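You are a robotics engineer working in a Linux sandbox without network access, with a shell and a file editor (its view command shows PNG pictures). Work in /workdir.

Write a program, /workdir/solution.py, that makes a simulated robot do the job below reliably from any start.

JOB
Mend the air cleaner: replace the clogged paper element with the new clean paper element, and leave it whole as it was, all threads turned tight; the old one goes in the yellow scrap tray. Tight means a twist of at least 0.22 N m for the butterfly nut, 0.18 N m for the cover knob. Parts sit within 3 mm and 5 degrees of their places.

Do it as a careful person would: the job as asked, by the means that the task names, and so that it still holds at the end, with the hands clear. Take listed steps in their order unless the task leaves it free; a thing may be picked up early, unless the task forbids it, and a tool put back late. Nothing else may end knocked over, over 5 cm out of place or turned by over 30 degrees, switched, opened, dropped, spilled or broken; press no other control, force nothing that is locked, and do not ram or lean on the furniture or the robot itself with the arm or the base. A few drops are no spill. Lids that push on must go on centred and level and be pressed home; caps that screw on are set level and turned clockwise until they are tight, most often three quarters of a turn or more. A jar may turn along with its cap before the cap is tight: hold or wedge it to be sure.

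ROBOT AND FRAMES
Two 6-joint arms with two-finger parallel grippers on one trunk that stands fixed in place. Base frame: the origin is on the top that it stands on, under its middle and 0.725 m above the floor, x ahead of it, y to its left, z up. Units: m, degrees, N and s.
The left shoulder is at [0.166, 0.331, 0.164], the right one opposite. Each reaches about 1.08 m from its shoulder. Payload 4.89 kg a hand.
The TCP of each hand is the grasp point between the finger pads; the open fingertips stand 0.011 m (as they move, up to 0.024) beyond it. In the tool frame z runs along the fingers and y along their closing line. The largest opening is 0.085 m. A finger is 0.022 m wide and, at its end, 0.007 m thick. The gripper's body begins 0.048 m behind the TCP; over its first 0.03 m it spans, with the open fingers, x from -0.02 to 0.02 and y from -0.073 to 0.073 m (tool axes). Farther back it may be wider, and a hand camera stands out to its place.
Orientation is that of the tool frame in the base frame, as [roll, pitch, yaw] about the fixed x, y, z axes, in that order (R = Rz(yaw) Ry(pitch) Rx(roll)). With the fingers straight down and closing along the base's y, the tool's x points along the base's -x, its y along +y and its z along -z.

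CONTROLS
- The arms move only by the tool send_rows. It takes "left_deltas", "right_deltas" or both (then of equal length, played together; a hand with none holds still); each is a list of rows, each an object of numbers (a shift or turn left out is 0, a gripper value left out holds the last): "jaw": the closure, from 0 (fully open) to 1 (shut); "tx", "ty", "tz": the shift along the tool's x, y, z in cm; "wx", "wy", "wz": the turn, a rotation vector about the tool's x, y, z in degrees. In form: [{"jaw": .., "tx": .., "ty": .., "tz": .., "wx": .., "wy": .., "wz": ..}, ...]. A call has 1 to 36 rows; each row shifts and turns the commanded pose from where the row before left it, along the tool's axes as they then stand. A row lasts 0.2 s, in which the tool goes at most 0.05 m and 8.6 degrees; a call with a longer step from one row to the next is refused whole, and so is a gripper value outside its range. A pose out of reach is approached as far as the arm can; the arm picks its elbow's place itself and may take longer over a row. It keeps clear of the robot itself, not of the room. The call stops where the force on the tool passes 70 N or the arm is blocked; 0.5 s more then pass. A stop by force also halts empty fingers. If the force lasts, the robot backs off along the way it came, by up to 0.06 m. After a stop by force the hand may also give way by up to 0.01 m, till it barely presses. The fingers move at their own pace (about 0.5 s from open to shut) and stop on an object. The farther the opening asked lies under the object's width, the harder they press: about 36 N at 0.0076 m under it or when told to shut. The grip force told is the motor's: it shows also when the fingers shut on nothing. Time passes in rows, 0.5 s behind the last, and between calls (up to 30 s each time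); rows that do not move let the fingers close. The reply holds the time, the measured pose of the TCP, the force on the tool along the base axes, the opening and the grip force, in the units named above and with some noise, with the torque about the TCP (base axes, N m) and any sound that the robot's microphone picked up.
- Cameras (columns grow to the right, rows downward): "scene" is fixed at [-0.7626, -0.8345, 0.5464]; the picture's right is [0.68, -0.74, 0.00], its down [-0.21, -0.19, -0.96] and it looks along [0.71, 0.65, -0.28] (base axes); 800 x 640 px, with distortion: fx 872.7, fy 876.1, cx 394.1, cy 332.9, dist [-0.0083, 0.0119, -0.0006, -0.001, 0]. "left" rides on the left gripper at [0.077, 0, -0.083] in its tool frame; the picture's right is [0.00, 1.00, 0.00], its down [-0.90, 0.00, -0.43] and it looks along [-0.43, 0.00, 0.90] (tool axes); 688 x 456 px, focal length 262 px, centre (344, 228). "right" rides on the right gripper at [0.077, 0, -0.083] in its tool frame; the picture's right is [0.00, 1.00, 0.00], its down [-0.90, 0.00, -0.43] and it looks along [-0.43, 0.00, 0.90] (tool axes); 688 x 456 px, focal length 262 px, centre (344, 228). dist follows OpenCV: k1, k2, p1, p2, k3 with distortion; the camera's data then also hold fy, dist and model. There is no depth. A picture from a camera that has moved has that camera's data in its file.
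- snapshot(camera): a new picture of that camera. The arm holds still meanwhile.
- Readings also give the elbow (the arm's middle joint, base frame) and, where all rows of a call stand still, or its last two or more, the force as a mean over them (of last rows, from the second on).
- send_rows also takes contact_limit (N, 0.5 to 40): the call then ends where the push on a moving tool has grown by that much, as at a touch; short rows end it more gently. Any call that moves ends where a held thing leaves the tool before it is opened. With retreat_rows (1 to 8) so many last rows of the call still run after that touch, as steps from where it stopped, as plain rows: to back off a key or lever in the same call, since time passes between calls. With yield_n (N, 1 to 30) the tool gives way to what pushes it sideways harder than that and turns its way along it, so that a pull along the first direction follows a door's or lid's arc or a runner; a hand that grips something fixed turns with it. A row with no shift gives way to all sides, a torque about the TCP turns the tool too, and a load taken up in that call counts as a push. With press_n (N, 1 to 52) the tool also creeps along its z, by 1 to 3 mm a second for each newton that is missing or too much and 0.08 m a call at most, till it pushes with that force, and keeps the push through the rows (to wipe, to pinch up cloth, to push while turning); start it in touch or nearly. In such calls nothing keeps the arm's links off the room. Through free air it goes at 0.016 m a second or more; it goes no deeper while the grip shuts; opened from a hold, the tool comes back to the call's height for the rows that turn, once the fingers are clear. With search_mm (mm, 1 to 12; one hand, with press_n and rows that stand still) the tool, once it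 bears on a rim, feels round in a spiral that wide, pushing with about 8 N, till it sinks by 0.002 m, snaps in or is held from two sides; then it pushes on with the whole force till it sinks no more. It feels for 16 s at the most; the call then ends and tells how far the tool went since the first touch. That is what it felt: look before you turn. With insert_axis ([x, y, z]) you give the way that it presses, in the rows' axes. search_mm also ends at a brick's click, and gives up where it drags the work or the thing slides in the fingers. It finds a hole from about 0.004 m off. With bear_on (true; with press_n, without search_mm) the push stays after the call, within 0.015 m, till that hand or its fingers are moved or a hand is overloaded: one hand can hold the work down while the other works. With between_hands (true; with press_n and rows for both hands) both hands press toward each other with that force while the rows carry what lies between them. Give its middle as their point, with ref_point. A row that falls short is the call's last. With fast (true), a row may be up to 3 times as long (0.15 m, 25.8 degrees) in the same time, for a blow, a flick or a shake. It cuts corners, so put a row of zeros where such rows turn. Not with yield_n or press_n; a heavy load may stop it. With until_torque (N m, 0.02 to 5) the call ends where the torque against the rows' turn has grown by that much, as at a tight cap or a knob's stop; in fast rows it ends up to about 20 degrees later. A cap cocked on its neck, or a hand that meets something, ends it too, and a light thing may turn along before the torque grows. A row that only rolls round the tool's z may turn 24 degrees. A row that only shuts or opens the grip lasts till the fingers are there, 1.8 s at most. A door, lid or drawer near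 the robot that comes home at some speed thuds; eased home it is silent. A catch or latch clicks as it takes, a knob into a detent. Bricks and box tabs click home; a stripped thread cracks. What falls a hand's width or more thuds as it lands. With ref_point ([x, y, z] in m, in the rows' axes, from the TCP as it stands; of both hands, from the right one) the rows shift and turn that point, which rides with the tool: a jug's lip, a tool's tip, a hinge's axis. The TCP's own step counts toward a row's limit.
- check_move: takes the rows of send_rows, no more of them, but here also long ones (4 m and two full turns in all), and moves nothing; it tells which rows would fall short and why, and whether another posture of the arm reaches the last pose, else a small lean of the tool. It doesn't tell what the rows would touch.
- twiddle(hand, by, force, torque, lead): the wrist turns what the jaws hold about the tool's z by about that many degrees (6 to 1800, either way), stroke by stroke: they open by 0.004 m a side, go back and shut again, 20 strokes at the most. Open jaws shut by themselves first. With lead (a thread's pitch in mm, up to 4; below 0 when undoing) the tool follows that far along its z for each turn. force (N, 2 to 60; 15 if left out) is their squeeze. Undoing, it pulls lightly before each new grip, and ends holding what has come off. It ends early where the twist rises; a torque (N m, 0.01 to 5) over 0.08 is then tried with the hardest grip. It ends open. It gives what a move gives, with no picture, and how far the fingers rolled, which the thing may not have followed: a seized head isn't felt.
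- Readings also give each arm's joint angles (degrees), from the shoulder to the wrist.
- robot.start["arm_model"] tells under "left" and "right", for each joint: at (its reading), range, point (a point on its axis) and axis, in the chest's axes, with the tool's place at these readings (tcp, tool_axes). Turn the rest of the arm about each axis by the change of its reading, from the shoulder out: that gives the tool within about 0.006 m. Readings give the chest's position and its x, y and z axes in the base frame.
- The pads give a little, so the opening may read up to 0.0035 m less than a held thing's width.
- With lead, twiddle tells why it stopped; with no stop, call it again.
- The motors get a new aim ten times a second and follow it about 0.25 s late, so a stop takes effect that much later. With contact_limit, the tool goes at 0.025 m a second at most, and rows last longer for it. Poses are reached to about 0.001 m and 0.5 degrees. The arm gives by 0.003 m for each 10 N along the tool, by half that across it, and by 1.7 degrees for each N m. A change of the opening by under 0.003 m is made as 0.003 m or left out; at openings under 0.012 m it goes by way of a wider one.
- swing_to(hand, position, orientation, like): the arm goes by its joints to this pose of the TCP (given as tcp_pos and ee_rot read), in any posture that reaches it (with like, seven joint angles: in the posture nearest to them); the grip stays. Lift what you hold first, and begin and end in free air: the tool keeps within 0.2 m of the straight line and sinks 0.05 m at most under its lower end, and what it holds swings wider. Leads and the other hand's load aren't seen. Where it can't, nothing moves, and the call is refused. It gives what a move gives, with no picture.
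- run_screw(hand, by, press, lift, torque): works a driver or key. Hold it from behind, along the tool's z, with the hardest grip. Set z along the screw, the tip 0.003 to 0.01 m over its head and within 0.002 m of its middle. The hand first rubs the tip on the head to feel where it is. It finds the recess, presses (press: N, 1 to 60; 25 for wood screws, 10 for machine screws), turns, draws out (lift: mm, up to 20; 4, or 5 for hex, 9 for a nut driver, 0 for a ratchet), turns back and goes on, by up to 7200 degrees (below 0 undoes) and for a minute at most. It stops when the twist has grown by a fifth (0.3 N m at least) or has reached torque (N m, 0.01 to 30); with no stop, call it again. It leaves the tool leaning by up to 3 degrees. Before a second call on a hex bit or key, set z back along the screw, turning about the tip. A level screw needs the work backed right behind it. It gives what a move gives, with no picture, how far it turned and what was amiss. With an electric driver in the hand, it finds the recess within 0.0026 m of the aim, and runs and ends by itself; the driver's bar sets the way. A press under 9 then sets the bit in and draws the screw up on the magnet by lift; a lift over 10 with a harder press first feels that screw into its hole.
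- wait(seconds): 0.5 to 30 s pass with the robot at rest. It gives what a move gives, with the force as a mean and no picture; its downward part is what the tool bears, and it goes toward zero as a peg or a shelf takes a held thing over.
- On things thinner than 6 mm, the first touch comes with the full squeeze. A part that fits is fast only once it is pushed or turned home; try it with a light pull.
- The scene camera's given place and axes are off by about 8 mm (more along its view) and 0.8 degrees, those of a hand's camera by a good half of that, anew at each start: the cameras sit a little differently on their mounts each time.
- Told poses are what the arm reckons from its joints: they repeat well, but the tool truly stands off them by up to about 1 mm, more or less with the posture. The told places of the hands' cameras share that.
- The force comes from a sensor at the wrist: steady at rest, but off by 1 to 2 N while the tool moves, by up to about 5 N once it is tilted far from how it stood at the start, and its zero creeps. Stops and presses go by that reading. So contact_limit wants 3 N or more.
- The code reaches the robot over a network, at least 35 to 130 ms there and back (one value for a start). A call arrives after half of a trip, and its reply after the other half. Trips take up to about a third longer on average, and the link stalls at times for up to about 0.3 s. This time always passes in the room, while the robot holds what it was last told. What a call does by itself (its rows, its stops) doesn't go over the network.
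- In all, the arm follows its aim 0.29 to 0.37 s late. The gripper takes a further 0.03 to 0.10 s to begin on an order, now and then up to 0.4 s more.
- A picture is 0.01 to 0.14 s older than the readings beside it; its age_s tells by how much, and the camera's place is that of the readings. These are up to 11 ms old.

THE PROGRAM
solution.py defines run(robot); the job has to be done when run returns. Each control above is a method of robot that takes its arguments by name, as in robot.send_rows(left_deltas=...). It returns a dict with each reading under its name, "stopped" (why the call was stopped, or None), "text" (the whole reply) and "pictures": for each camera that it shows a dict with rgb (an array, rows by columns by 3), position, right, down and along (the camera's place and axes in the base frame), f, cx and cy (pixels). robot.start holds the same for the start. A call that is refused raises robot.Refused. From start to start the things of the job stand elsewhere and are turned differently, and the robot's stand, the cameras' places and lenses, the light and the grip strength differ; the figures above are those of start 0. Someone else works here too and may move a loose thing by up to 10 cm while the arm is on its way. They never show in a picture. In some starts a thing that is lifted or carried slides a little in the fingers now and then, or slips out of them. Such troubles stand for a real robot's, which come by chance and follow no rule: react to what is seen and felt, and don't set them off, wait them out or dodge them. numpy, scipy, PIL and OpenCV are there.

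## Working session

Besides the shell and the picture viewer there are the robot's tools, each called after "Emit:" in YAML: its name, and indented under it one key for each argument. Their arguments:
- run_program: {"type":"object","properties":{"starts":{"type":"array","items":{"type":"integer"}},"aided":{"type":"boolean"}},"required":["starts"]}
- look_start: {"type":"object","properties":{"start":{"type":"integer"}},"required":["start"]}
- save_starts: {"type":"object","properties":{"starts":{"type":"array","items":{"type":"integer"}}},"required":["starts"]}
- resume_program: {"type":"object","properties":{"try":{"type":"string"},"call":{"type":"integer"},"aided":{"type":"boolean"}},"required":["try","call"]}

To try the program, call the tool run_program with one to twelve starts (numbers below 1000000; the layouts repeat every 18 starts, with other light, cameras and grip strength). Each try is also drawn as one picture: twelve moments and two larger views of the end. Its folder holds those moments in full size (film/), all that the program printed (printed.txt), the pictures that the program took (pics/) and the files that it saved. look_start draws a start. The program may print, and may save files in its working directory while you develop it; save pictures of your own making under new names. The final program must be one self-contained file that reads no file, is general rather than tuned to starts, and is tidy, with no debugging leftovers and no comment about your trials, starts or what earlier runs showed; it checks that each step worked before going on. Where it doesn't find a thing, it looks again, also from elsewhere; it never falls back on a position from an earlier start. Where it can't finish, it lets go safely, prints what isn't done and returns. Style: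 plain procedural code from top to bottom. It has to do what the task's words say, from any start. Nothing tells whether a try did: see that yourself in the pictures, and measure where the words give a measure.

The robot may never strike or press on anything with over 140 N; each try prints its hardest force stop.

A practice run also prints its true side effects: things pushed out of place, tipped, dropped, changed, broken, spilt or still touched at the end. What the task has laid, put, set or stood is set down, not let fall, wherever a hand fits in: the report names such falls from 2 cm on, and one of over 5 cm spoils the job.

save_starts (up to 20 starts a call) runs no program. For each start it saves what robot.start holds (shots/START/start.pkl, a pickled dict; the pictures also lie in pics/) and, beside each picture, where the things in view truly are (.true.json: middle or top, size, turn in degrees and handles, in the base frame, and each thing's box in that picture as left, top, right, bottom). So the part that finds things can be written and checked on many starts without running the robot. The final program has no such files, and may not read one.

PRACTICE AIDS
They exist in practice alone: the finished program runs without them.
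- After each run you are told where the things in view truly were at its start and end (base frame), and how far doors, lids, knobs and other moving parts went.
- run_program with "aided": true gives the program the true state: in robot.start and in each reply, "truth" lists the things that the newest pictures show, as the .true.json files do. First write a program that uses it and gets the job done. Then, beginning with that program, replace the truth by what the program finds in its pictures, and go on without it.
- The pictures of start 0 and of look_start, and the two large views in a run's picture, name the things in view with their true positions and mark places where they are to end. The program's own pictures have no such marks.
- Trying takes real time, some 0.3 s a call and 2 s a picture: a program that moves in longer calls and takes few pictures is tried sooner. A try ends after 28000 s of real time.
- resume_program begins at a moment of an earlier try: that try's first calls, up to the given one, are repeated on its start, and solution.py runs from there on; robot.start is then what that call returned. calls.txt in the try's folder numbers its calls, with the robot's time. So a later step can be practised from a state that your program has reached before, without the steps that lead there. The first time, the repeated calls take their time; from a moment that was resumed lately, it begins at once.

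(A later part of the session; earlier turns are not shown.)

```bash
cd /workdir/dev; cat a_head.py b_motion.py
```

```text
"""Replace the paper element of the air cleaner.

The left arm does the work and the right one is turned out of its way. The left hand's camera
is first calibrated on the cover; each part is then found by fitting its edges to a picture.

A hand pose is [x, y, z, heading, lean]: heading is the direction of the camera's side of the
hand, lean tips the fingers toward that side. Parts are placed by 4 x 4 frames that have their
origin in the middle of the foot and z along the bore. Units: m, degrees, N.
"""
from contextlib import suppress
from types import SimpleNamespace

import cv2
import numpy as np
from scipy.spatial.transform import Rotation

MM = 0.001
UP = np.array([0.0, 0.0, 1.0])
WIDE_OPEN = 0.085
STUD_TOP = 0.145
HOVER = 0.06
TRIES = 6
BENCH = np.array([[-0.12, -0.5], [0.58, 0.4]])  # the corners of the top between and before the arms

# In mm: tubes (outer radius, inner radius, from z, to z) and rims (radius, z).
# seat: height of the foot when fitted; width: what the jaws read on it; squeeze: the opening
# asked; grip: height of the TCP over the foot. The two lowest parts are taken with a leaning
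# hand, as the stud would meet the palm of an upright one. tilts: how it can lie after a fall;
# pinch: where along its bore it is taken then.
ELEMENT = SimpleNamespace(
    colour="orange", tubes=[(35, 18, 0, 4), (28, 18, 4, 48), (29, 18, 48, 52)], rims=[(29, 52), (18.1, 52), (35, 2), (18.1, 0)],
    seat=0.026, width=0.057, squeeze=0.052, grip=0.047, lean=35, tilts=(97, 180), pinch=0.045)
PARTS = {
    "knob": SimpleNamespace(
        colour="black", tubes=[(9, 0, 0, 6), (15.5, 0, 6, 17), (13, 0, 17, 19)], rims=[(15.5, 16.5), (15.5, 6), (9, 0)],
        seat=0.136, width=0.032, squeeze=0.0, grip=0.0275, lean=0, tilts=(43, 90, 180), pinch=0.0115),
    "cover": SimpleNamespace(
        colour="red", tubes=[(45, 0, 0, 95), (20, 0, 95, 110)], rims=[(45, 0), (45, 95), (20, 110)],
        seat=0.026, width=0.0395, squeeze=0.0, grip=0.1195, lean=0, tilts=(90,), pinch=0.11),
    "nut": SimpleNamespace(
        colour="steel", tubes=[(8.3, 4.2, 0, 9.5)], rims=[(8.3, 9.5), (4.2, 9.5), (8.3, 0), (4.2, 0)],
        seat=0.100, width=0.016, squeeze=0.0, grip=0.026, lean=0, tilts=(90, 130), pinch=0.012),
    "seal": SimpleNamespace(
        colour="blue", tubes=[(10.9, 4.3, 0, 9)], rims=[(10.9, 0), (10.9, 9), (4.3, 9), (4.3, 0)],
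        seat=0.091, width=0.021, squeeze=0.017, grip=0.0255, lean=0, tilts=(90,), pinch=0.0045),
    "lid": SimpleNamespace(
        colour="brass", tubes=[(33, 4.5, 0, 3), (14, 4.5, 3, 13)], rims=[(33, 3), (14, 13), (4.5, 13), (4.5, 0)],
        seat=0.078, width=0.028, squeeze=0.0, grip=0.0285, lean=0, tilts=(180,), pinch=0.0015),
    "foam": SimpleNamespace(
        colour="green", tubes=[(35.5, 29.7, 0, 46)], rims=[(35.5, 46), (29.7, 45), (35.5, 0), (29.7, 0)],
        seat=0.030, width=0.0685, squeeze=0.066, grip=0.039, lean=35, tilts=(90,), pinch=0.023),
    "old element": ELEMENT,
    "new element": ELEMENT,
}
WING = [(8.3, 9.5), (13.5, 17), (19, 17), (19, 11), (8.3, 2)]  # outline of a wing in mm: (radius, z)
WING_HALF = 1.75
WING_LAG = 24  # with the jaws on the hub, the wings bear on the fingers at this angle
PITCH = 0.0008
TIGHT = {"nut": 0.22, "knob": 0.18}

# Hue (middle and half width, degrees) and least saturation.
COLOURS = {"red": (357, 14, 0.5), "orange": (14, 13, 0.5), "brass": (44, 14, 0.35), "yellow": (45, 13, 0.6),
           "green": (108, 35, 0.35), "blue": (218, 22, 0.35)}
TRAY = np.array([0.15, 0.12, 0.03])
LEAFLET = SimpleNamespace(width=0.42, depth=0.193, height=0.265, slope=np.tan(np.radians(29.5)))


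class Trouble(Exception):
    """A step did not work."""


# ---------------------------------------------------------------- geometry

def frame(point, axes=np.eye(3)):
    result = np.eye(4)
    result[:3, :3], result[:3, 3] = axes, point
    return result


def turned(order, *angles):
    return Rotation.from_euler(order, [angles], degrees=True).as_matrix()[0]


def hand_frame(pose):
    return frame(pose[:3], turned("ZXY", pose[3], 180, pose[4]))


def carried(place, points):
    return np.asarray(points) @ place[:3, :3].T + place[:3, 3]


def bearing(vector):
    return np.degrees(np.arctan2(vector[1], vector[0]))


def nearest(angle, to, period=360):
    """The angle's equivalent that lies closest to another."""
    return to + (angle - to + period / 2) % period - period / 2


def raised(pose, by):
    return np.asarray(pose) + [0, 0, by, 0, 0]


def height_of(name):
    return PARTS[name].tubes[-1][3] * MM


def radius_of(name):
    return (WING[2][0] if name == "nut" else max(tube[0] for tube in PARTS[name].tubes)) * MM


def middle_of(name, place):
    return carried(place, [0, 0, height_of(name) / 2])


def tilt_of(place):
    return np.degrees(np.arccos(np.clip(place[2, 2], -1, 1)))


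def resting(name, axes, point):
    """The place of a part with these axes that rests on a level top, with its middle over a point of it."""
    cosine, sine = axes[2, 2], np.hypot(*axes[:2, 2])
    lowest = min(z * cosine - outer * sine for outer, _, *ends in PARTS[name].tubes for z in ends) * MM
    return frame(point - axes[:, 2] * [1, 1, 0] * height_of(name) / 2 - lowest * UP, axes)


def best_of(options):
    """Of pairs (merit, thing), the one with the highest merit."""
    return max(options, key=lambda option: option[0], default=(0.0, None))


def fingertip(opening):
    """How far the fingertips stand beyond the TCP."""
    return np.sqrt(0.058 ** 2 - (opening / 2 - 0.006) ** 2) - 0.034


def between(start, end, step, turn):
    """Poses from just after start to end, at most a step and a turn apart."""
    change = np.asarray(end) - start
    count = int(np.ceil(max(np.linalg.norm(change[:3]) / step, np.linalg.norm(change[3:]) / turn, 1)))
    return [start + change * (i + 1) / count for i in range(count)]


# ---------------------------------------------------------------- moving

def tool(s, hand="left"):
    return frame(s.reply[hand + "_tcp_pos"], turned("xyz", *s.reply[hand + "_ee_rot"]))


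def opening(s):
    return s.reply["left_opening"]


def rows_through(start, poses):
    rows = []
    for pose in poses:
        end = hand_frame(pose)
        change = np.linalg.inv(start) @ end
        values = np.r_[change[:3, 3] * 100, Rotation.from_matrix(change[:3, :3]).as_rotvec(degrees=True)]
        rows.append(dict(zip(("tx", "ty", "tz", "wx", "wy", "wz"), values.tolist())))
        start = end
    return rows


def adopt_measured_pose(s):
    """Start anew from the readings, after a call that left the commanded pose unknown."""
    s.aim = tool(s)
    s.doubt = np.diag([1.5 * MM] * 3 + [np.radians(0.5)] * 3) ** 2
    heading = nearest(bearing(s.aim[:3, 1]) + 90, 180 - s.reply["left_joint angles"][0] + s.reply["left_joint angles"][6])
    s.pose = np.r_[s.aim[:3, 3], heading, bearing([-s.aim[2, 2], s.aim[2, 0]])]


def send(s, rows, end, **options):
    """Play rows that lead to the pose end; True if they ran out.

    Rows count from the commanded pose, which is not told, so a Kalman filter follows it.
    """
    s.reply = s.robot.send_rows(left_deltas=rows, **options)
    if s.reply["stopped"] or "press_n" in options or "out of reach" in s.reply["text"]:
        adopt_measured_pose(s)
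        return False
    spread = np.eye(6)
    spread[:3, 3:] = np.cross(end[:3] - s.aim[:3, 3], np.eye(3))
    s.doubt = spread @ s.doubt @ spread.T + np.diag([0.03 * MM] * 3 + [np.radians(0.005)] * 3) ** 2
    s.pose = np.array(end, float)
    for row in rows:
        shift = [row.get(key, 0) / 100 for key in ("tx", "ty", "tz")]
        twist = Rotation.from_rotvec([row.get(key, 0) for key in ("wx", "wy", "wz")], degrees=True)
        s.aim = s.aim @ frame(shift, twist.as_matrix())
    if not s.touching:
        seen = tool(s)
        miss = np.r_[seen[:3, 3] - s.aim[:3, 3], Rotation.from_matrix(seen[:3, :3] @ s.aim[:3, :3].T).as_rotvec()]
        gain = s.doubt @ np.linalg.inv(s.doubt + np.diag([0.6 * MM] * 3 + [np.radians(0.2)] * 3) ** 2)
        s.aim, s.doubt = nudged(s.aim, gain @ miss, s.aim[:3, 3]), s.doubt - gain @ s.doubt
    return True


def nudged(place, change, pivot):
    """A frame shifted by change[:3] and turned about the pivot by the rotation vector change[3:]."""
    axes = Rotation.from_rotvec(change[3:]).as_matrix()
    return frame(pivot + change[:3] - axes @ pivot, axes) @ place


def move(s, *waypoints, step=0.03, **options):
    """Go through the waypoints in straight lines; True if nothing stopped the hand."""
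    poses = [s.pose]
    for waypoint in waypoints:
        poses += between(poses[-1], waypoint, step, 7)
    for first in range(1, len(poses), 35):
        batch = poses[first:first + 35]
        if not send(s, rows_through(s.aim, batch) + [{}], batch[-1], **options):
            return False
    return True


def spin(s, by, pace=22.5, **options):
    """Turn the upright hand about its own axis, anticlockwise as seen from above."""
    count = max(1, int(np.ceil(abs(by) / pace)))
    return send(s, [{"wz": float(-by / count)}] * count, s.pose + [0, 0, 0, by, 0], **options)


def jaws(s, width):
    s.reply = s.robot.send_rows(left_deltas=[{"jaw": float(np.clip(1 - width / WIDE_OPEN, 0, 1))}, {}])


def upward_force(s):
    s.reply = s.robot.wait(seconds=0.5)
    return s.reply["left_ft_force"][2]


# ---------------------------------------------------------------- keeping clear

def box(middle, half, axes=np.eye(3), rounding=0.0):
    return np.r_[middle, half, rounding, axes.ravel()]


def rod(start, end, radius):
    along = np.subtract(end, start)
    axes = turned("ZY", bearing(along), bearing([along[2], np.hypot(*along[:2])]))
    return box(np.add(start, end) / 2, [0, 0, np.linalg.norm(along) / 2], axes, radius)


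def gaps(points, boxes):
    """Distance of each point from each box."""
    boxes = np.asarray(boxes)
    local = np.einsum("pbi,bij->pbj", points[:, None] - boxes[:, :3], boxes[:, 7:].reshape(-1, 3, 3))
    beyond = np.abs(local) - boxes[:, 3:6]
    return np.linalg.norm(np.maximum(beyond, 0), axis=2) + np.minimum(beyond.max(axis=2), 0) - boxes[:, 6]


def drum(place, radius, height):
    """Boxes that together fill a cylinder."""
    middle = carried(place, [0, 0, height / 2])
    return [box(middle, [0.95 * radius, 0.5 * radius, height / 2], place[:3, :3] @ turned("Z", angle))
            for angle in (0, 60, 120)]


def obstacles(s, *but):
    boxes = [one for name, group in s.fixtures.items() if name not in but for one in group]
    for name, place in s.places.items():
        if name not in but and name != s.holding:
            for outer, _, low, high in PARTS[name].tubes:
                boxes += drum(place @ frame(low * MM * UP), outer * MM, (high - low) * MM)
            if name == "nut":
                boxes.append(box(carried(place, [0, 0, 10 * MM]), np.array([WING[2][0], WING_HALF, 7]) * MM, place[:3, :3]))
    return np.array(boxes)


def arm_direction(s, wrist):
    """The bearing of the plane in which the left arm bends."""
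    offset = wrist[:2] - s.shoulder[:2]
    return bearing(offset) + bearing([np.sqrt(max(offset @ offset - 0.134 ** 2, 0)), 0.134])


def easy_heading(s, point):
    """The heading at which the last joint is in the middle of its range."""
    return 180 + arm_direction(s, point)


def hand_balls(s, width):
    """Balls (x, y, z, radius) in the tool's frame that cover the hand with its camera and its load."""
    tip = fingertip(width)
    balls = [(0, 0, -0.075, 0.026), (0, 0, -0.11, 0.042), (0, 0, -0.17, 0.045), (0, 0, -0.245, 0.06),
             (0.085, 0, -0.1, 0.03)]
    for side in (-1, 1):
        balls += [(0, side * (width / 2 + 0.003), tip - 0.008, 0.012), (0, side * (width / 2 + 0.008), tip - 0.035, 0.017),
                  (0, side * 0.052, -0.055, 0.024), (0, side * 0.045, -0.085, 0.026)]
    if s.holding:
        radius = radius_of(s.holding)
        balls += [(*carried(s.held, [radius * np.cos(angle), radius * np.sin(angle), z]), 0)
                  for angle in np.arange(8) * np.pi / 4 for z in (0, height_of(s.holding))]
    return np.array(balls)


def arm_balls(s, pose):
    """Balls that cover the arm at a pose, from the wrist to the middle of the upper arm; None if it is out of reach."""
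    hand = hand_frame(pose)
    wrist = carried(hand, [0, 0, -0.242])
    direction = arm_direction(s, wrist)
    ahead, inward = turned("Z", direction)[:, :2].T
    link = np.cross(inward, hand[:3, 2])
    joint = wrist + 0.1 * link / np.linalg.norm(link) + 0.134 * inward
    span = np.linalg.norm(joint - s.shoulder)
    if (wrist - s.shoulder) @ ahead < 0.18 or not 0.2 < span < 0.805 or abs(pose[3] - 180 - direction) > 150:
        return None
    rise = np.arctan2(joint[2] - s.shoulder[2], (joint - s.shoulder) @ ahead)
    rise += np.arccos((0.425 ** 2 + span ** 2 - 0.392 ** 2) / (2 * 0.425 * span))
    elbow = s.shoulder + 0.425 * (np.cos(rise) * ahead + np.sin(rise) * UP)
    links = [(joint - 0.144 * inward, joint + 0.005 * inward, 4, 0.052), (joint, elbow, 10, 0.048),
             (elbow - 0.145 * inward, elbow, 3, 0.068),
             ((s.shoulder + elbow) / 2 - 0.138 * inward, elbow - 0.138 * inward, 5, 0.055)]
    return np.vstack([np.c_[np.linspace(start, end, count), np.full(count, radius)] for start, end, count, radius in links])


def clearance(s, poses, width, boxes):
    """The least gap that the hand and arm keep at these poses; negative if one is out of reach."""
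    hand, balls = hand_balls(s, width), []
    for pose in poses:
        balls += [np.c_[carried(hand_frame(pose), hand[:, :3]), hand[:, 3]], arm_balls(s, pose)]
        if balls[-1] is None:
            return -1.0
    balls = np.vstack(balls)
    return (gaps(balls[:, :3], boxes).min(axis=1) - balls[:, 3]).min()


def in_reach(s, way):
    poses = [s.pose]
    for waypoint in way:
        poses += between(poses[-1], waypoint, 0.12, 25)
    return "every row is in reach" in s.robot.check_move(left_deltas=rows_through(s.aim, poses[1:37]))["text"]


def ways_to(s, goal):
    """Ways to a pose, from the lowest up, each with the room that it lacks."""
    boxes = obstacles(s)
    enough = min(0.02, clearance(s, [s.pose, goal], opening(s), boxes) - 2 * MM)
    for height in max(s.pose[2], goal[2]) + np.array([0, 0.04, 0.08, 0.12, 0.18, 0.26]):
        start, end = raised(s.pose, height - s.pose[2]), raised(goal, height - goal[2])
        upright = clearance(s, between(s.pose, start, 0.02, 10) + between(end, goal, 0.02, 10), opening(s), boxes)
        for detour in ([0, 0], [0.06, 0], [0, -0.08], [0.12, -0.04], [-0.08, -0.08]):
            middle = (start + end) / 2 + np.r_[detour, 0, 0, 0]
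            across = clearance(s, between(start, middle, 0.015, 10) + between(middle, end, 0.015, 10), opening(s), boxes)
            yield max(max(enough, 0.008) - across, min(enough, 0.005) - upright, 0), [start, middle, end, goal]


def way_to(s, goal):
    """The lowest way to a pose that is in reach and keeps clear of everything known, if there is one."""
    narrow = []
    for lack, way in ways_to(s, np.array(goal, float)):
        if lack == 0 and in_reach(s, way):
            return way
        if 0 < lack < 0.012:
            narrow.append((-lack, way))
    way = best_of(narrow)[1]
    return way if way and in_reach(s, way) else None


def travel(s, *goals):
    """Go to the first of these poses that there is a way to."""
    way = next(filter(None, (way_to(s, goal) for goal in goals[:6])), None)
    if way is None:
        raise Trouble("there is no clear way for the hand")
    if not move(s, *way):
        raise Trouble(f"the hand was stopped on its way: {s.reply['stopped']}")


def stow_right_arm(s):
    """Fold the right arm up over its base, turn it away from the work and note the room it takes."""
    model, chest = s.robot.start["arm_model"]["right"], np.array(s.reply["chest position"])
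    base = model["point"][0] + chest
    hand = tool(s, "right")
    offset, swing = hand[:3, 3] - base, -150 - s.reply["right_joint angles"][0]
    drawn_in = np.r_[offset[:2] * 0.2 / np.hypot(*offset[:2]), 0.7 - base[2]]
    heading = bearing(hand[:3, 0])
    poses = between(np.r_[hand[:3, 3], heading, 0], np.r_[base + drawn_in, heading, 0], 0.03, 7)
    poses += [np.r_[base + turned("Z", a) @ drawn_in, heading + a, 0] for a in np.linspace(0, swing, int(abs(swing) / 5) + 2)]
    rows = rows_through(hand, poses)
    for first in range(0, len(rows), 36):
        s.reply = s.robot.send_rows(right_deltas=rows[first:first + 36])
        if s.reply["stopped"]:
            raise Trouble("the right arm could not be turned out of the way")
    side = turned("Z", s.reply["right_joint angles"][0])[:, 1]
    elbow = np.array(s.reply["right_elbow"])
    s.fixtures["right arm"] = [rod(*ends, 0.095) for ends in (
        (base * [1, 1, 0], base), (base, base + 0.14 * side), (base + 0.14 * side, elbow + 0.13 * side),
        (elbow + 0.13 * side, elbow), (elbow, base + 0.8 * UP))]
```

```bash
cd /workdir/dev; cat c_vision.py d_survey.py
```

```text
# ---------------------------------------------------------------- seeing

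def look(s):
    """A picture of the left hand's camera, with all that is needed to measure in it."""
    picture = s.robot.snapshot(camera="left")["pictures"]["left"]
    focal = np.array([picture["f"], picture.get("fy", picture["f"])])
    centre = np.array([picture["cx"], picture["cy"]])
    rgb = np.asarray(picture["rgb"], np.float32) / 255
    if picture.get("dist") is not None:
        lens = np.array([[focal[0], 0, centre[0]], [0, focal[1], centre[1]], [0, 0, 1]])
        rgb = cv2.undistort(rgb, lens, np.asarray(picture["dist"], float))
    if s.white is None:
        lit = rgb[(rgb.min(axis=2) > 0.2) & (rgb.max(axis=2) < 0.9)]
        s.white = np.median(lit / lit.mean(axis=1, keepdims=True), axis=0)
    rgb = cv2.GaussianBlur(rgb / s.white, (0, 0), 0.7)
    shades = np.sqrt(rgb + 0.02) @ np.float32([[0.33, 1, 0], [0.33, -1, 1], [0.33, 0, -1]])
    told = frame(picture["position"], np.column_stack([picture["right"], picture["down"], picture["along"]]))
    return SimpleNamespace(rgb=rgb, shades=shades, hsv=cv2.cvtColor(rgb, cv2.COLOR_RGB2HSV), focal=focal, centre=centre,
                           told=told, camera=told @ s.mount, hand=tool(s), opening=opening(s))


def project(view, points):
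    local = carried(np.linalg.inv(view.camera), points)
    return local[..., :2] / np.maximum(local[..., 2:], MM) * view.focal + view.centre


def rays(view, pixels):
    flat = (np.reshape(pixels, (-1, 2)) - view.centre) / view.focal
    return np.c_[flat, np.ones(len(flat))] @ view.camera[:3, :3].T


def on_level(view, pixels, z):
    """The points at height z that show at these pixels."""
    along, eye = rays(view, pixels), view.camera[:3, 3]
    return eye + along * (z - eye[2]) / np.minimum(along[:, 2:], -0.05)


def sample(image, pixels):
    return cv2.remap(image, pixels.astype(np.float32), None, cv2.INTER_LINEAR, borderMode=cv2.BORDER_REPLICATE)


def colour_mask(view, colour):
    """The pixels of a colour; for black and steel, those that stand out from the grey around them."""
    hue, saturation, value = view.hsv.transpose(2, 0, 1)
    if colour not in COLOURS:
        around = cv2.medianBlur(np.uint8(np.clip(value, 0, 1) * 255), 101 if colour == "black" else 21) / 255
        ratio = (value + 0.01) / (around + 0.01)
        mask = ((ratio < 0.6 if colour == "black" else np.abs(ratio - 1) > 0.18) & (saturation < 0.4)).astype(np.uint8)
        return cv2.morphologyEx(mask, cv2.MORPH_CLOSE, np.ones((5, 5)))
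    middle, half, least = COLOURS[colour]
    return ((np.abs(nearest(hue, middle) - middle) < half) & (saturation > least) & (value > 0.08)).astype(np.uint8)


def outline(name):
    """Points on a part's edges and the edges' directions there, in its own frame."""
    points, directions = [], []
    for radius, z in PARTS[name].rims:
        angle = np.linspace(0, 2 * np.pi, int(20 + 1.5 * radius), endpoint=False)
        points.append(np.c_[radius * np.cos(angle), radius * np.sin(angle), np.full_like(angle, z)])
        directions.append(np.c_[-np.sin(angle), np.cos(angle), np.zeros_like(angle)])
    if name == "nut":
        for end in (-1, 1):
            corners = np.array([[(end * radius, face, z) for radius, z in WING[:3]] for face in (-WING_HALF, WING_HALF)])
            lines = [side[i:i + 2] for side in corners for i in (0, 1)] + [corners[:, 1], corners[:, 2]]
            for start, stop in lines:
                count = int(np.linalg.norm(stop - start) / 1.5)
                points.append(start + np.outer((np.arange(count) + 0.5) / count, stop - start))
                directions.append(np.tile((stop - start) / np.linalg.norm(stop - start), (count, 1)))
    return np.vstack(points) * MM, np.vstack(directions)


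def in_sight(view, points):
    """Which points lie within the picture and are not hidden by the hand."""
    pixels = project(view, points)
    framed = ((pixels > 3) & (pixels < np.array(view.rgb.shape[1::-1]) - 4)).all(axis=1)
    to_hand = np.linalg.inv(view.hand)
    eye, ends = carried(to_hand, view.camera[:3, 3]), carried(to_hand, points)
    tip, half = fingertip(view.opening), view.opening / 2
    for x in (-0.012, 0, 0.012, 0.02):
        share = (eye[0] - x) / np.maximum(eye[0] - ends[:, 0], 1e-6)
        _, y, z = (eye + (ends - eye) * share[:, None]).T
        finger = (x < 0.02) & (z < tip + MM) & (np.abs(y) > half - MM) & (np.abs(y) < half + 0.01 + 0.3 * (tip - z))
        links = (z < tip - 0.04) & (np.abs(y) > half - 0.008) & (np.abs(y) < 0.075)
        framed &= ~((share < 1) & (finger | links | ((z < -0.046) & (np.abs(y) < 0.075))))
    return framed


def behind(view, points, name, place):
    """Which points a part hides."""
    to_part = np.linalg.inv(place)
    starts = carried(to_part, points) / MM
    toward = carried(to_part, view.camera[:3, 3]) / MM - starts
    steps = starts[:, None] + toward[:, None] * np.geomspace(0.003, 0.9, 70)[:, None]
    radius, z = np.hypot(steps[..., 0], steps[..., 1]), steps[..., 2]
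    hidden = np.zeros(len(points), bool)
    for outer, inner, low, high in PARTS[name].tubes:
        hidden |= ((radius < outer - 0.3) & (radius > inner + 0.3) & (z > low) & (z < high - 0.2)).any(axis=1)
    return hidden


def visible_edges(view, name, place):
    """A part's edge points that show in a view, their pixels, and the edges' normals in the picture."""
    points, directions = outline(name)
    points, directions = carried(place, points), directions @ place[:3, :3].T
    shown = in_sight(view, points) & ~behind(view, points, name, place)
    pixels = project(view, points[shown])
    along = project(view, points[shown] + 0.1 * MM * directions[shown]) - pixels
    return points[shown], pixels, along[:, ::-1] * [1, -1] / (np.linalg.norm(along, axis=1, keepdims=True) + 1e-12)


def edge_support(view, pixels, normals):
    """From 0 to 1, how plainly an edge with the given normal runs through each pixel."""
    def contrast(direction):
        return np.linalg.norm(sample(view.shades, pixels + direction) - sample(view.shades, pixels - direction), axis=-1)
    across, along = contrast(normals), contrast(normals[..., ::-1] * [1, -1])
    return across ** 2 / (across ** 2 + (3 * along) ** 2 + 0.025 ** 2)


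def match(views, name, place):
    """From 0 to 1, how well the pictures bear out a part at this place."""
    support = []
    for view in views:
        _, pixels, normals = visible_edges(view, name, place)
        if len(pixels):
            support.extend(edge_support(view, pixels[None], normals[None])[0])
    return float(np.sum(support) / max(len(support), 25))


def edge_misses(view, name, place, reach):
    """For edge points with an edge within reach pixels: the point, pixels per metre of its shift, and the miss."""
    points, pixels, normals = visible_edges(view, name, place)
    if not len(points):
        return points, points, np.zeros(0)
    offsets = np.arange(-reach - 0.75, reach + 0.76, 0.125)
    profile = sample(view.shades, pixels[:, None] + offsets[:, None] * normals[:, None])
    contrast, offsets = np.linalg.norm(profile[:, 12:] - profile[:, :-12], axis=2), offsets[7:-7]
    peak = (contrast[:, 1:-1] >= contrast[:, :-2]) & (contrast[:, 1:-1] > contrast[:, 2:]) & (contrast[:, 1:-1] > 0.015)
    misses = offsets[(contrast[:, 1:-1] * peak * np.exp(-(offsets / reach) ** 2)).argmax(axis=1)]
    slopes = np.column_stack([((project(view, points + 0.1 * MM * axis) - pixels) * normals).sum(axis=1) / (0.1 * MM)
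                              for axis in np.eye(3)])
    weight = peak.any(axis=1) / np.sqrt(1 + (misses / (0.3 * reach)) ** 2)
    return points, slopes * weight[:, None], misses * weight


def fit(views, name, place, shift, tilt=(0, 0, 0), axes=np.eye(3), reaches=(4, 3, 2, 1.5, 1.5)):
    """Draw a part's place onto its edges. shift and tilt tell how free it is along and about the axes."""
    freedom = np.kron(np.eye(2), axes) * np.r_[shift, np.radians(tilt)]
    pivot, start, change = carried(place, [0, 0, 0.8 * height_of(name)]), place, np.zeros(6)
    for reach in reaches:
        points, slopes, misses = (np.concatenate(each) for each in zip(*[edge_misses(v, name, place, reach) for v in views]))
        effect = np.c_[slopes, np.cross(points - pivot, slopes)] @ freedom
        change += np.linalg.solve(effect.T @ effect + np.eye(6), effect.T @ misses - change)
        place = nudged(start, freedom @ change, pivot)
    return place


def slide_to_edges(view, name, place, span):
    """Shift a part on its level, by up to span pixels, to where its edges show best."""
    _, pixels, normals = visible_edges(view, name, place)
    if not len(pixels):
        return place
    shifts = np.mgrid[-span:span + 1, -span:span + 1].reshape(2, -1).T
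    best = shifts[edge_support(view, pixels + shifts[:, None], normals[None]).sum(axis=1).argmax()]
    point = carried(place, [0, 0, 0.8 * height_of(name)])
    return frame(on_level(view, project(view, point) + best, point[2])[0] - point) @ place


def locate(view, name, guess, span=10):
    """The place of a part that rests near a guess, and how well it matches."""
    place = fit([view], name, slide_to_edges(view, name, guess, span), (0.01, 0.01, 0), (0, 0, 10))
    return match([view], name, place), place


def ways_round(name, foot):
    """The places of an upright part that look different."""
    return [frame(foot, turned("Z", angle)) for angle in (range(0, 180, 10) if name == "nut" else [0])]


def ways_to_lie(name, point):
    """The places in which a part can rest with its middle over a point of a level top."""
    turns = [place[:3, :3] for place in ways_round(name, point)]
    for tilt in PARTS[name].tilts:
        turns += [turned("ZX", angle, tilt) for angle in ([0] if tilt == 180 else range(0, 360, 15))]
    return [resting(name, axes, point) for axes in turns]


def blobs(mask, least):
    """The pixels of each patch of a mask that has at least so many, the largest first."""
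    count, labels, stats, _ = cv2.connectedComponentsWithStats(mask)
    order = sorted(range(1, count), key=lambda i: -stats[i, cv2.CC_STAT_AREA])
    return [np.argwhere(labels == i)[:, ::-1] for i in order if stats[i, cv2.CC_STAT_AREA] >= least]


def bench_mask(s, view):
    """The pixels that are not hidden by the leaflet, whose drawings look like the parts."""
    mask = np.ones(view.rgb.shape[:2], np.uint8)
    for board in s.fixtures.get("leaflet", [])[:1]:
        axes, eye = board[7:].reshape(3, 3), view.camera[:3, 3]
        along = rays(view, np.argwhere(mask)[:, ::-1]) @ axes
        origin = (eye - board[:3]) @ axes
        length = -origin[0] / np.where(np.abs(along[:, 0]) < 1e-9, 1e-9, along[:, 0])
        hit = (np.abs(origin + along * length[:, None])[:, 1:] < board[4:6] - 0.01).all(axis=1) & (length > 0)
        mask[hit.reshape(mask.shape)] = 0
    return mask


def ground(s, name, point):
    """The height of whatever else is known to stand at a point of the bench."""
    heights = [0.0]
    for other, place in s.places.items():
        radius = np.linalg.norm(point[:2] - place[:2, 3]) / MM
        heights += [place[2, 3] + high * MM for outer, inner, _, high in PARTS[other].tubes if other != name and inner <= radius < outer]
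    if s.stud is not None and np.linalg.norm(point[:2] - s.stud[:2]) < radius_of("cover"):
        heights.append(ELEMENT.seat)
    return max(heights)


def spot(s, view, name, ways=ways_to_lie):
    """Search a whole picture for a part that lies about; gives matches and their places."""
    found, radius, height = [], radius_of(name), height_of(name)
    twins = [middle_of(other, place) for other, place in s.places.items() if other != name and PARTS[other] is PARTS[name]]
    for pixels in blobs(colour_mask(view, PARTS[name].colour) & bench_mask(s, view), 40):
        for level in np.arange(STUD_TOP, -MM, -0.005):
            point = on_level(view, pixels.mean(axis=0), level + 0.6 * height)[0]
            if ground(s, name, point) >= level:
                break
        middle, sides, _ = rectangle(on_level(view, pixels, level + 0.6 * height))
        if 0.8 * radius < sides[0] < 3 * radius + 1.5 * height and (BENCH[0] < middle).all() and (middle < BENCH[1]).all():
            places = [slide_to_edges(view, name, guess, 12) for guess in ways(name, np.r_[middle, ground(s, name, point)])]
            places.sort(key=lambda place: -match([view], name, place))
            found += [locate(view, name, place, 1) for place in places[:3]]
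    return [(score, place) for score, place in found if all(np.linalg.norm(middle_of(name, place) - twin) > 0.045 for twin in twins)]


def spot_on_stud(s, view, name):
    """The best match for a part at any height on the stud, and its place."""
    guesses = [guess for z in np.arange(PARTS[name].seat, STUD_TOP + 2 * MM, 2 * MM) for guess in ways_round(name, s.stud + z * UP)]
    guesses.sort(key=lambda guess: -match([view], name, guess))
    places = [fit([view], name, guess, (0.5 * MM, 0.5 * MM, 2 * MM), (0, 0, 5), reaches=(2, 1.5)) for guess in guesses[:30]]
    return best_of((match([view], name, place), place) for place in places)


def rectangle(points):
    """Middle, long and short side, and axes of the least rectangle round level points."""
    middle, sides, angle = cv2.minAreaRect((points[:, :2] / MM).astype(np.float32))
    return np.array(middle) * MM, np.sort(sides)[::-1] * MM, turned("Z", angle + (0 if sides[0] > sides[1] else 90))


def spot_tray(s, view):
    """Note the scrap tray's place if the picture shows it whole."""
    mask = cv2.morphologyEx(colour_mask(view, "yellow") & bench_mask(s, view), cv2.MORPH_CLOSE, np.ones((3, 3)))
    for pixels in blobs(mask, 500):
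        middle, sides, axes = rectangle(on_level(view, pixels, TRAY[2]))
        if np.abs(sides - TRAY[:2]).max() < 0.015:
            s.tray = frame([*middle, 0.004], axes)
            s.fixtures["tray"] = [box([*middle, TRAY[2] / 2], TRAY / 2, axes)]
            return True
    return False


def textured_points(first, second):
    """Points in space that can be followed from one view to another near it."""
    images = [np.uint8(np.clip(view.rgb.mean(axis=2), 0, 1) * 255) for view in (first, second)]
    before = cv2.goodFeaturesToTrack(images[0], 1500, 0.01, 4)[:, 0]
    guess = project(second, on_level(first, before, 0.12)).astype(np.float32)
    after, followed, _ = cv2.calcOpticalFlowPyrLK(*images, before, guess, winSize=(15, 15), maxLevel=2,
                                                  flags=cv2.OPTFLOW_USE_INITIAL_FLOW)
    one, two = rays(first, before), rays(second, after)
    normal, baseline = np.cross(one, two), second.camera[:3, 3] - first.camera[:3, 3]
    square = (normal ** 2).sum(axis=1) + 1e-12
    points = first.camera[:3, 3] + one * ((np.cross(baseline, two) * normal).sum(axis=1) / square)[:, None]
    return points[(followed[:, 0] > 0) & (np.abs(normal @ baseline) < 2.5 * MM * np.sqrt(square))]


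def spot_leaflet(s, points):
    """Note where the leaflet stands if enough of the points lie on a board that leans like it."""
    points = points[(points[:, 2] > 0.01) & (points[:, 2] < LEAFLET.height) & (np.hypot(*points[:, :2].T) < 0.9)]
    best = (np.zeros(0), 0, 0)
    for angle in np.arange(-90, 90, 0.5):
        depth = points @ turned("Z", angle)[:, 0] - LEAFLET.slope * points[:, 2]
        counts, edges = np.histogram(depth, np.arange(-0.9, 0.9, 0.004))
        front = edges[np.convolve(counts, [1, 1, 1], "same").argmax()] + 0.002
        best = max(best, (points[np.abs(depth - front) < 0.006], angle, front), key=lambda option: len(option[0]))
    inliers, angle, front = best
    if len(inliers) < 60:
        return False
    axes = turned("Z", angle)
    across = np.sort(inliers @ axes[:, 1])
    start = max(across, key=lambda edge: np.sum((across >= edge) & (across < edge + LEAFLET.width - 0.02)))
    end = across[across < start + LEAFLET.width - 0.02].max()
    middle, half = (start + end) / 2, max(LEAFLET.width - 0.01 - (end - start) / 2, LEAFLET.width / 2)
    top = LEAFLET.height * np.array([LEAFLET.slope, 0, 1])
    s.fixtures["leaflet"] = [
        box(axes @ ([front, middle, 0] + top / 2), [0.005, half, np.linalg.norm(top) / 2], axes @ turned("Y", bearing(top[::-2]))),
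        box(axes @ [front + LEAFLET.depth / 2, middle, 0], [LEAFLET.depth / 2, half, 0.005], axes),
        box(axes @ [front + 0.85 * LEAFLET.depth, middle, 0.1], [0.15 * LEAFLET.depth, half, 0.1], axes)]
    return True


# ---------------------------------------------------------------- getting to know the bench

def look_at(s, point, distance, heading=0, lean=25):
    """A picture with the point in it, from a clear pose near the asked distance and heading. A load is not tipped."""
    boxes, easy, poses = obstacles(s), easy_heading(s, point), []
    sight = np.array([0, 0, 1] if s.holding else [-0.4, 0, 0.92])
    for farther in (0, 0.04, 0.08, 0.13, 0.2):
        for other_heading, other_lean in ((heading, lean), (heading, 0), (heading / 2, lean), (0, lean), (0, 35), (0, 0)):
            pose = np.r_[0, 0, 0, easy + other_heading, s.pose[4] if s.holding else other_lean]
            pose[:3] = point - carried(hand_frame(pose), [0.077, 0, -0.083] + (distance + farther) * sight)
            if clearance(s, [pose], opening(s), boxes) > 0.015:
                poses.append(pose)
    travel(s, *poses)
    return look(s)


def survey(s):
    """From above the bench, find the leaflet, the cleaner, the new element and the tray."""
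    views, points = [], np.zeros((0, 3))
    stations = [(0.30, 0.26, 0.42, 180, 15), (0.24, 0.05, 0.38, 180, 15), (0.22, -0.14, 0.34, 150, 28),
                (0.34, -0.05, 0.42, 110, 25), (0.20, 0.10, 0.42, 120, 25), (0.32, -0.22, 0.36, 180, 10)]
    for number, station in enumerate(stations):
        for pose in (np.array(station), np.add(station, [0, -0.04, 0, 0, 0])):
            if not move(s, raised(s.pose, max(0.36 - s.pose[2], 0)), pose):
                raise Trouble("the hand was stopped on its way over the bench")
            views.append(look(s))
        points = np.vstack([points, textured_points(*views[-2:])])
        if number < 2:
            continue
        spot_leaflet(s, points)
        found = {"cover": spot_cleaner(s, views), "new element": spot_in_views(s, views, "new element")}
        if any(spot_tray(s, view) for view in views[::-1]) and all(place is not None for place in found.values()):
            s.places.update(found)
            return views
    raise Trouble("the cleaner, the new element and the scrap tray were not all found")


def second_opinions(views, name, guesses):
    """The best guesses, in the order of how well they match in their second best view, with that match."""
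    places = [place for _, place in sorted(guesses, key=lambda guess: -guess[0])[:30]]
    scores = [sorted(locate(view, name, place, 5)[0] for view in views)[-2] for place in places]
    return sorted(zip(scores, places), key=lambda option: -option[0])


def agreed(views, name, guesses):
    """The guess that two views bear out, if there is one."""
    score, place = best_of(second_opinions(views, name, guesses))
    return place if score > 0.45 else None


def spot_in_views(s, views, name):
    return agreed(views, name, [found for view in views for found in spot(s, view, name, ways_round)])


def spot_cleaner(s, views):
    seat, guesses = PARTS["cover"].seat, []
    for view in views:
        for pixels in blobs(colour_mask(view, "red") & bench_mask(s, view), 500)[:3]:
            middle = on_level(view, pixels.mean(axis=0), seat + 0.06)[0]
            guesses.append(locate(view, "cover", frame([*middle[:2], seat]), 14))
    return agreed(views, "cover", guesses)


def calibrate(s, far_views):
    """Look at the cover from several sides; solve for how the camera sits and where the stud stands."""
    top = s.places["cover"][:3, 3] + 0.1 * UP
    views = [look_at(s, top, *how) for how in ((0.2, 100, 0), (0.19, 0, 35), (0.18, 0, 0), (0.2, -100, 0))]
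    names, change = ("cover", "new element"), np.zeros(10)
    sightings = []
    for view in views + far_views:
        for index, name in enumerate(names):
            score, place = locate(view, name, s.places[name], 16)
            if score > 0.4:
                place = fit([view], name, place, (0.005,) * 3, (0.5, 0.5, 0))
                points, slopes, misses = edge_misses(view, name, place, 1.5)
                sightings.append((view, index, points, slopes, misses + (slopes * (points - carried(s.places[name] @ np.linalg.inv(place), points))).sum(axis=1)))
    if sum(index == 0 and any(view is near for near in views) for view, index, *_ in sightings) < 3:
        raise Trouble("the cover does not show well enough to measure from")
    start = dict(s.places)
    freedom = np.r_[[5 * MM] * 3, [np.radians(0.5)] * 3, [0.02] * 4]
    for reach in (3, 2, 1.5, 1.5, 1.5):
        effects = []
        for view, index, points, slopes, _ in sightings:
            effect = np.zeros((len(points), 10))
            effect[:, :3] = -slopes @ view.camera[:3, :3]
            effect[:, 3:6] = -np.cross(points - view.camera[:3, 3], slopes) @ view.camera[:3, :3]
            effect[:, 6 + 2 * index:8 + 2 * index] = slopes[:, :2]
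            effects.append(effect * freedom)
        effect, misses = np.vstack(effects), np.concatenate([sighting[4] for sighting in sightings])
        change += freedom * np.linalg.solve(effect.T @ effect + np.eye(10), effect.T @ misses - change / freedom)
        s.mount = nudged(np.eye(4), change[:6], np.zeros(3))
        for view in views + far_views:
            view.camera = view.told @ s.mount
        for index, name in enumerate(names):
            s.places[name] = frame([*change[6 + 2 * index:8 + 2 * index], 0]) @ start[name]
        sightings = [(view, index, *edge_misses(view, names[index], s.places[names[index]], reach)) for view, index, *_ in sightings]
    s.stud = s.places["cover"][:3, 3] * [1, 1, 0]
    for name, part in PARTS.items():
        s.places.setdefault(name, frame(s.stud + part.seat * UP))
    plate = np.vstack([on_level(view, np.argwhere(cv2.erode(colour_mask(view, "blue"), np.ones((3, 3))) & bench_mask(s, view))[:, ::-1], 0.004)
                       for view in views])
    middle, sides, axes = rectangle(np.vstack([plate[np.linalg.norm(plate - s.stud, axis=1) < 0.15], s.stud]))
    s.fixtures["base plate"] = [box([*middle, 0], [*sides / 2, 0.006], axes), box([*middle, 0], [sides[0] / 2, 0.03, 0.05], axes)]
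    s.fixtures["stud"] = drum(frame(s.stud), 0.05, 0.032) + [rod(s.stud, s.stud + (STUD_TOP - 0.004) * UP, 0.004)]
    any(spot_tray(s, view) for view in far_views[::-1])


def find(s, view, name):
    """Note the exact place of a part on the bench; False if it is not near its noted place."""
    score, place = locate(view, name, s.places[name], 14)
    if score > 0.4:
        s.places[name] = place
    return score > 0.4


def rise(s, height=0.2):
    if s.pose[2] < height and not move(s, raised(s.pose, height - s.pose[2]), step=0.015) and s.reply["stopped"]:
        raise Trouble(f"the hand could not be raised: {s.reply['stopped']}")


def settle(views, name, guess):
    """How a part lies that several views show near a guess; gives the match and the place."""
    level = guess[2, 3] - resting(name, guess[:3, :3], np.zeros(3))[2, 3]
    places = []
    for place in ways_to_lie(name, np.r_[middle_of(name, guess)[:2], level]):
        place[:3, 3] = np.median([slide_to_edges(view, name, place, 12)[:3, 3] for view in views], axis=0)
        places.append(place)
    places.sort(key=lambda place: -sum(locate(view, name, place, 3)[0] for view in views))
    places = [fit(views, name, place, (5 * MM, 5 * MM, 2 * MM), (3, 3, 10), reaches=(6, 4, 3, 2, 2, 1.5, 1.5)) for place in places[:10]]
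    return best_of((match(views, name, place), place) for place in places)


def search(s, name):
    """Look from several sides for a part that is not where it was, on the stud and all over the bench."""
    last, views, guesses, tried = s.places[name][:3, 3] * [1, 1, 0], [], [], []
    rise(s, 0.26)
    for point in (last, s.stud, (s.stud + s.tray[:3, 3]) / 2 + [0.15, 0, 0]):
        for heading in (0, 70, -70):
            views.append(look_at(s, point + height_of(name) * UP, 0.27, heading, 10))
            guesses += spot(s, views[-1], name) + [spot_on_stud(s, views[-1], name)]
        for score, guess in second_opinions(views, name, guesses)[:12]:
            middle = middle_of(name, guess)
            if score < 0.3 or any(np.linalg.norm(middle - other) < 0.02 for other in tried):
                continue
            tried.append(middle)
            s.places[name] = guess
            score, place = settle([look_at(s, middle, 0.17 + radius_of(name), heading, 0) for heading in (-90, 0, 90)], name, guess)
            if score > 0.42:
                s.places[name] = place
                return score
    s.places[name] = frame(last)
    raise Trouble(f"the {name} is nowhere to be seen")


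def tray_in_place(s, view):
    """Whether what shows of the tray lies where the tray was noted."""
    for pixels in blobs(colour_mask(view, "yellow") & bench_mask(s, view), 1000)[:1]:
        points = carried(np.linalg.inv(s.tray), on_level(view, pixels, 0.8 * TRAY[2]))
        return np.mean((np.abs(points[:, :2]) < TRAY[:2] / 2 + 0.008).all(axis=1)) > 0.95
    return False


def search_tray(s):
    rise(s)
    if not any(spot_tray(s, look_at(s, s.tray[:3, 3], 0.33, heading, 10)) for heading in (0, 70, -70, 120)):
        raise Trouble("the scrap tray is nowhere to be seen")
```

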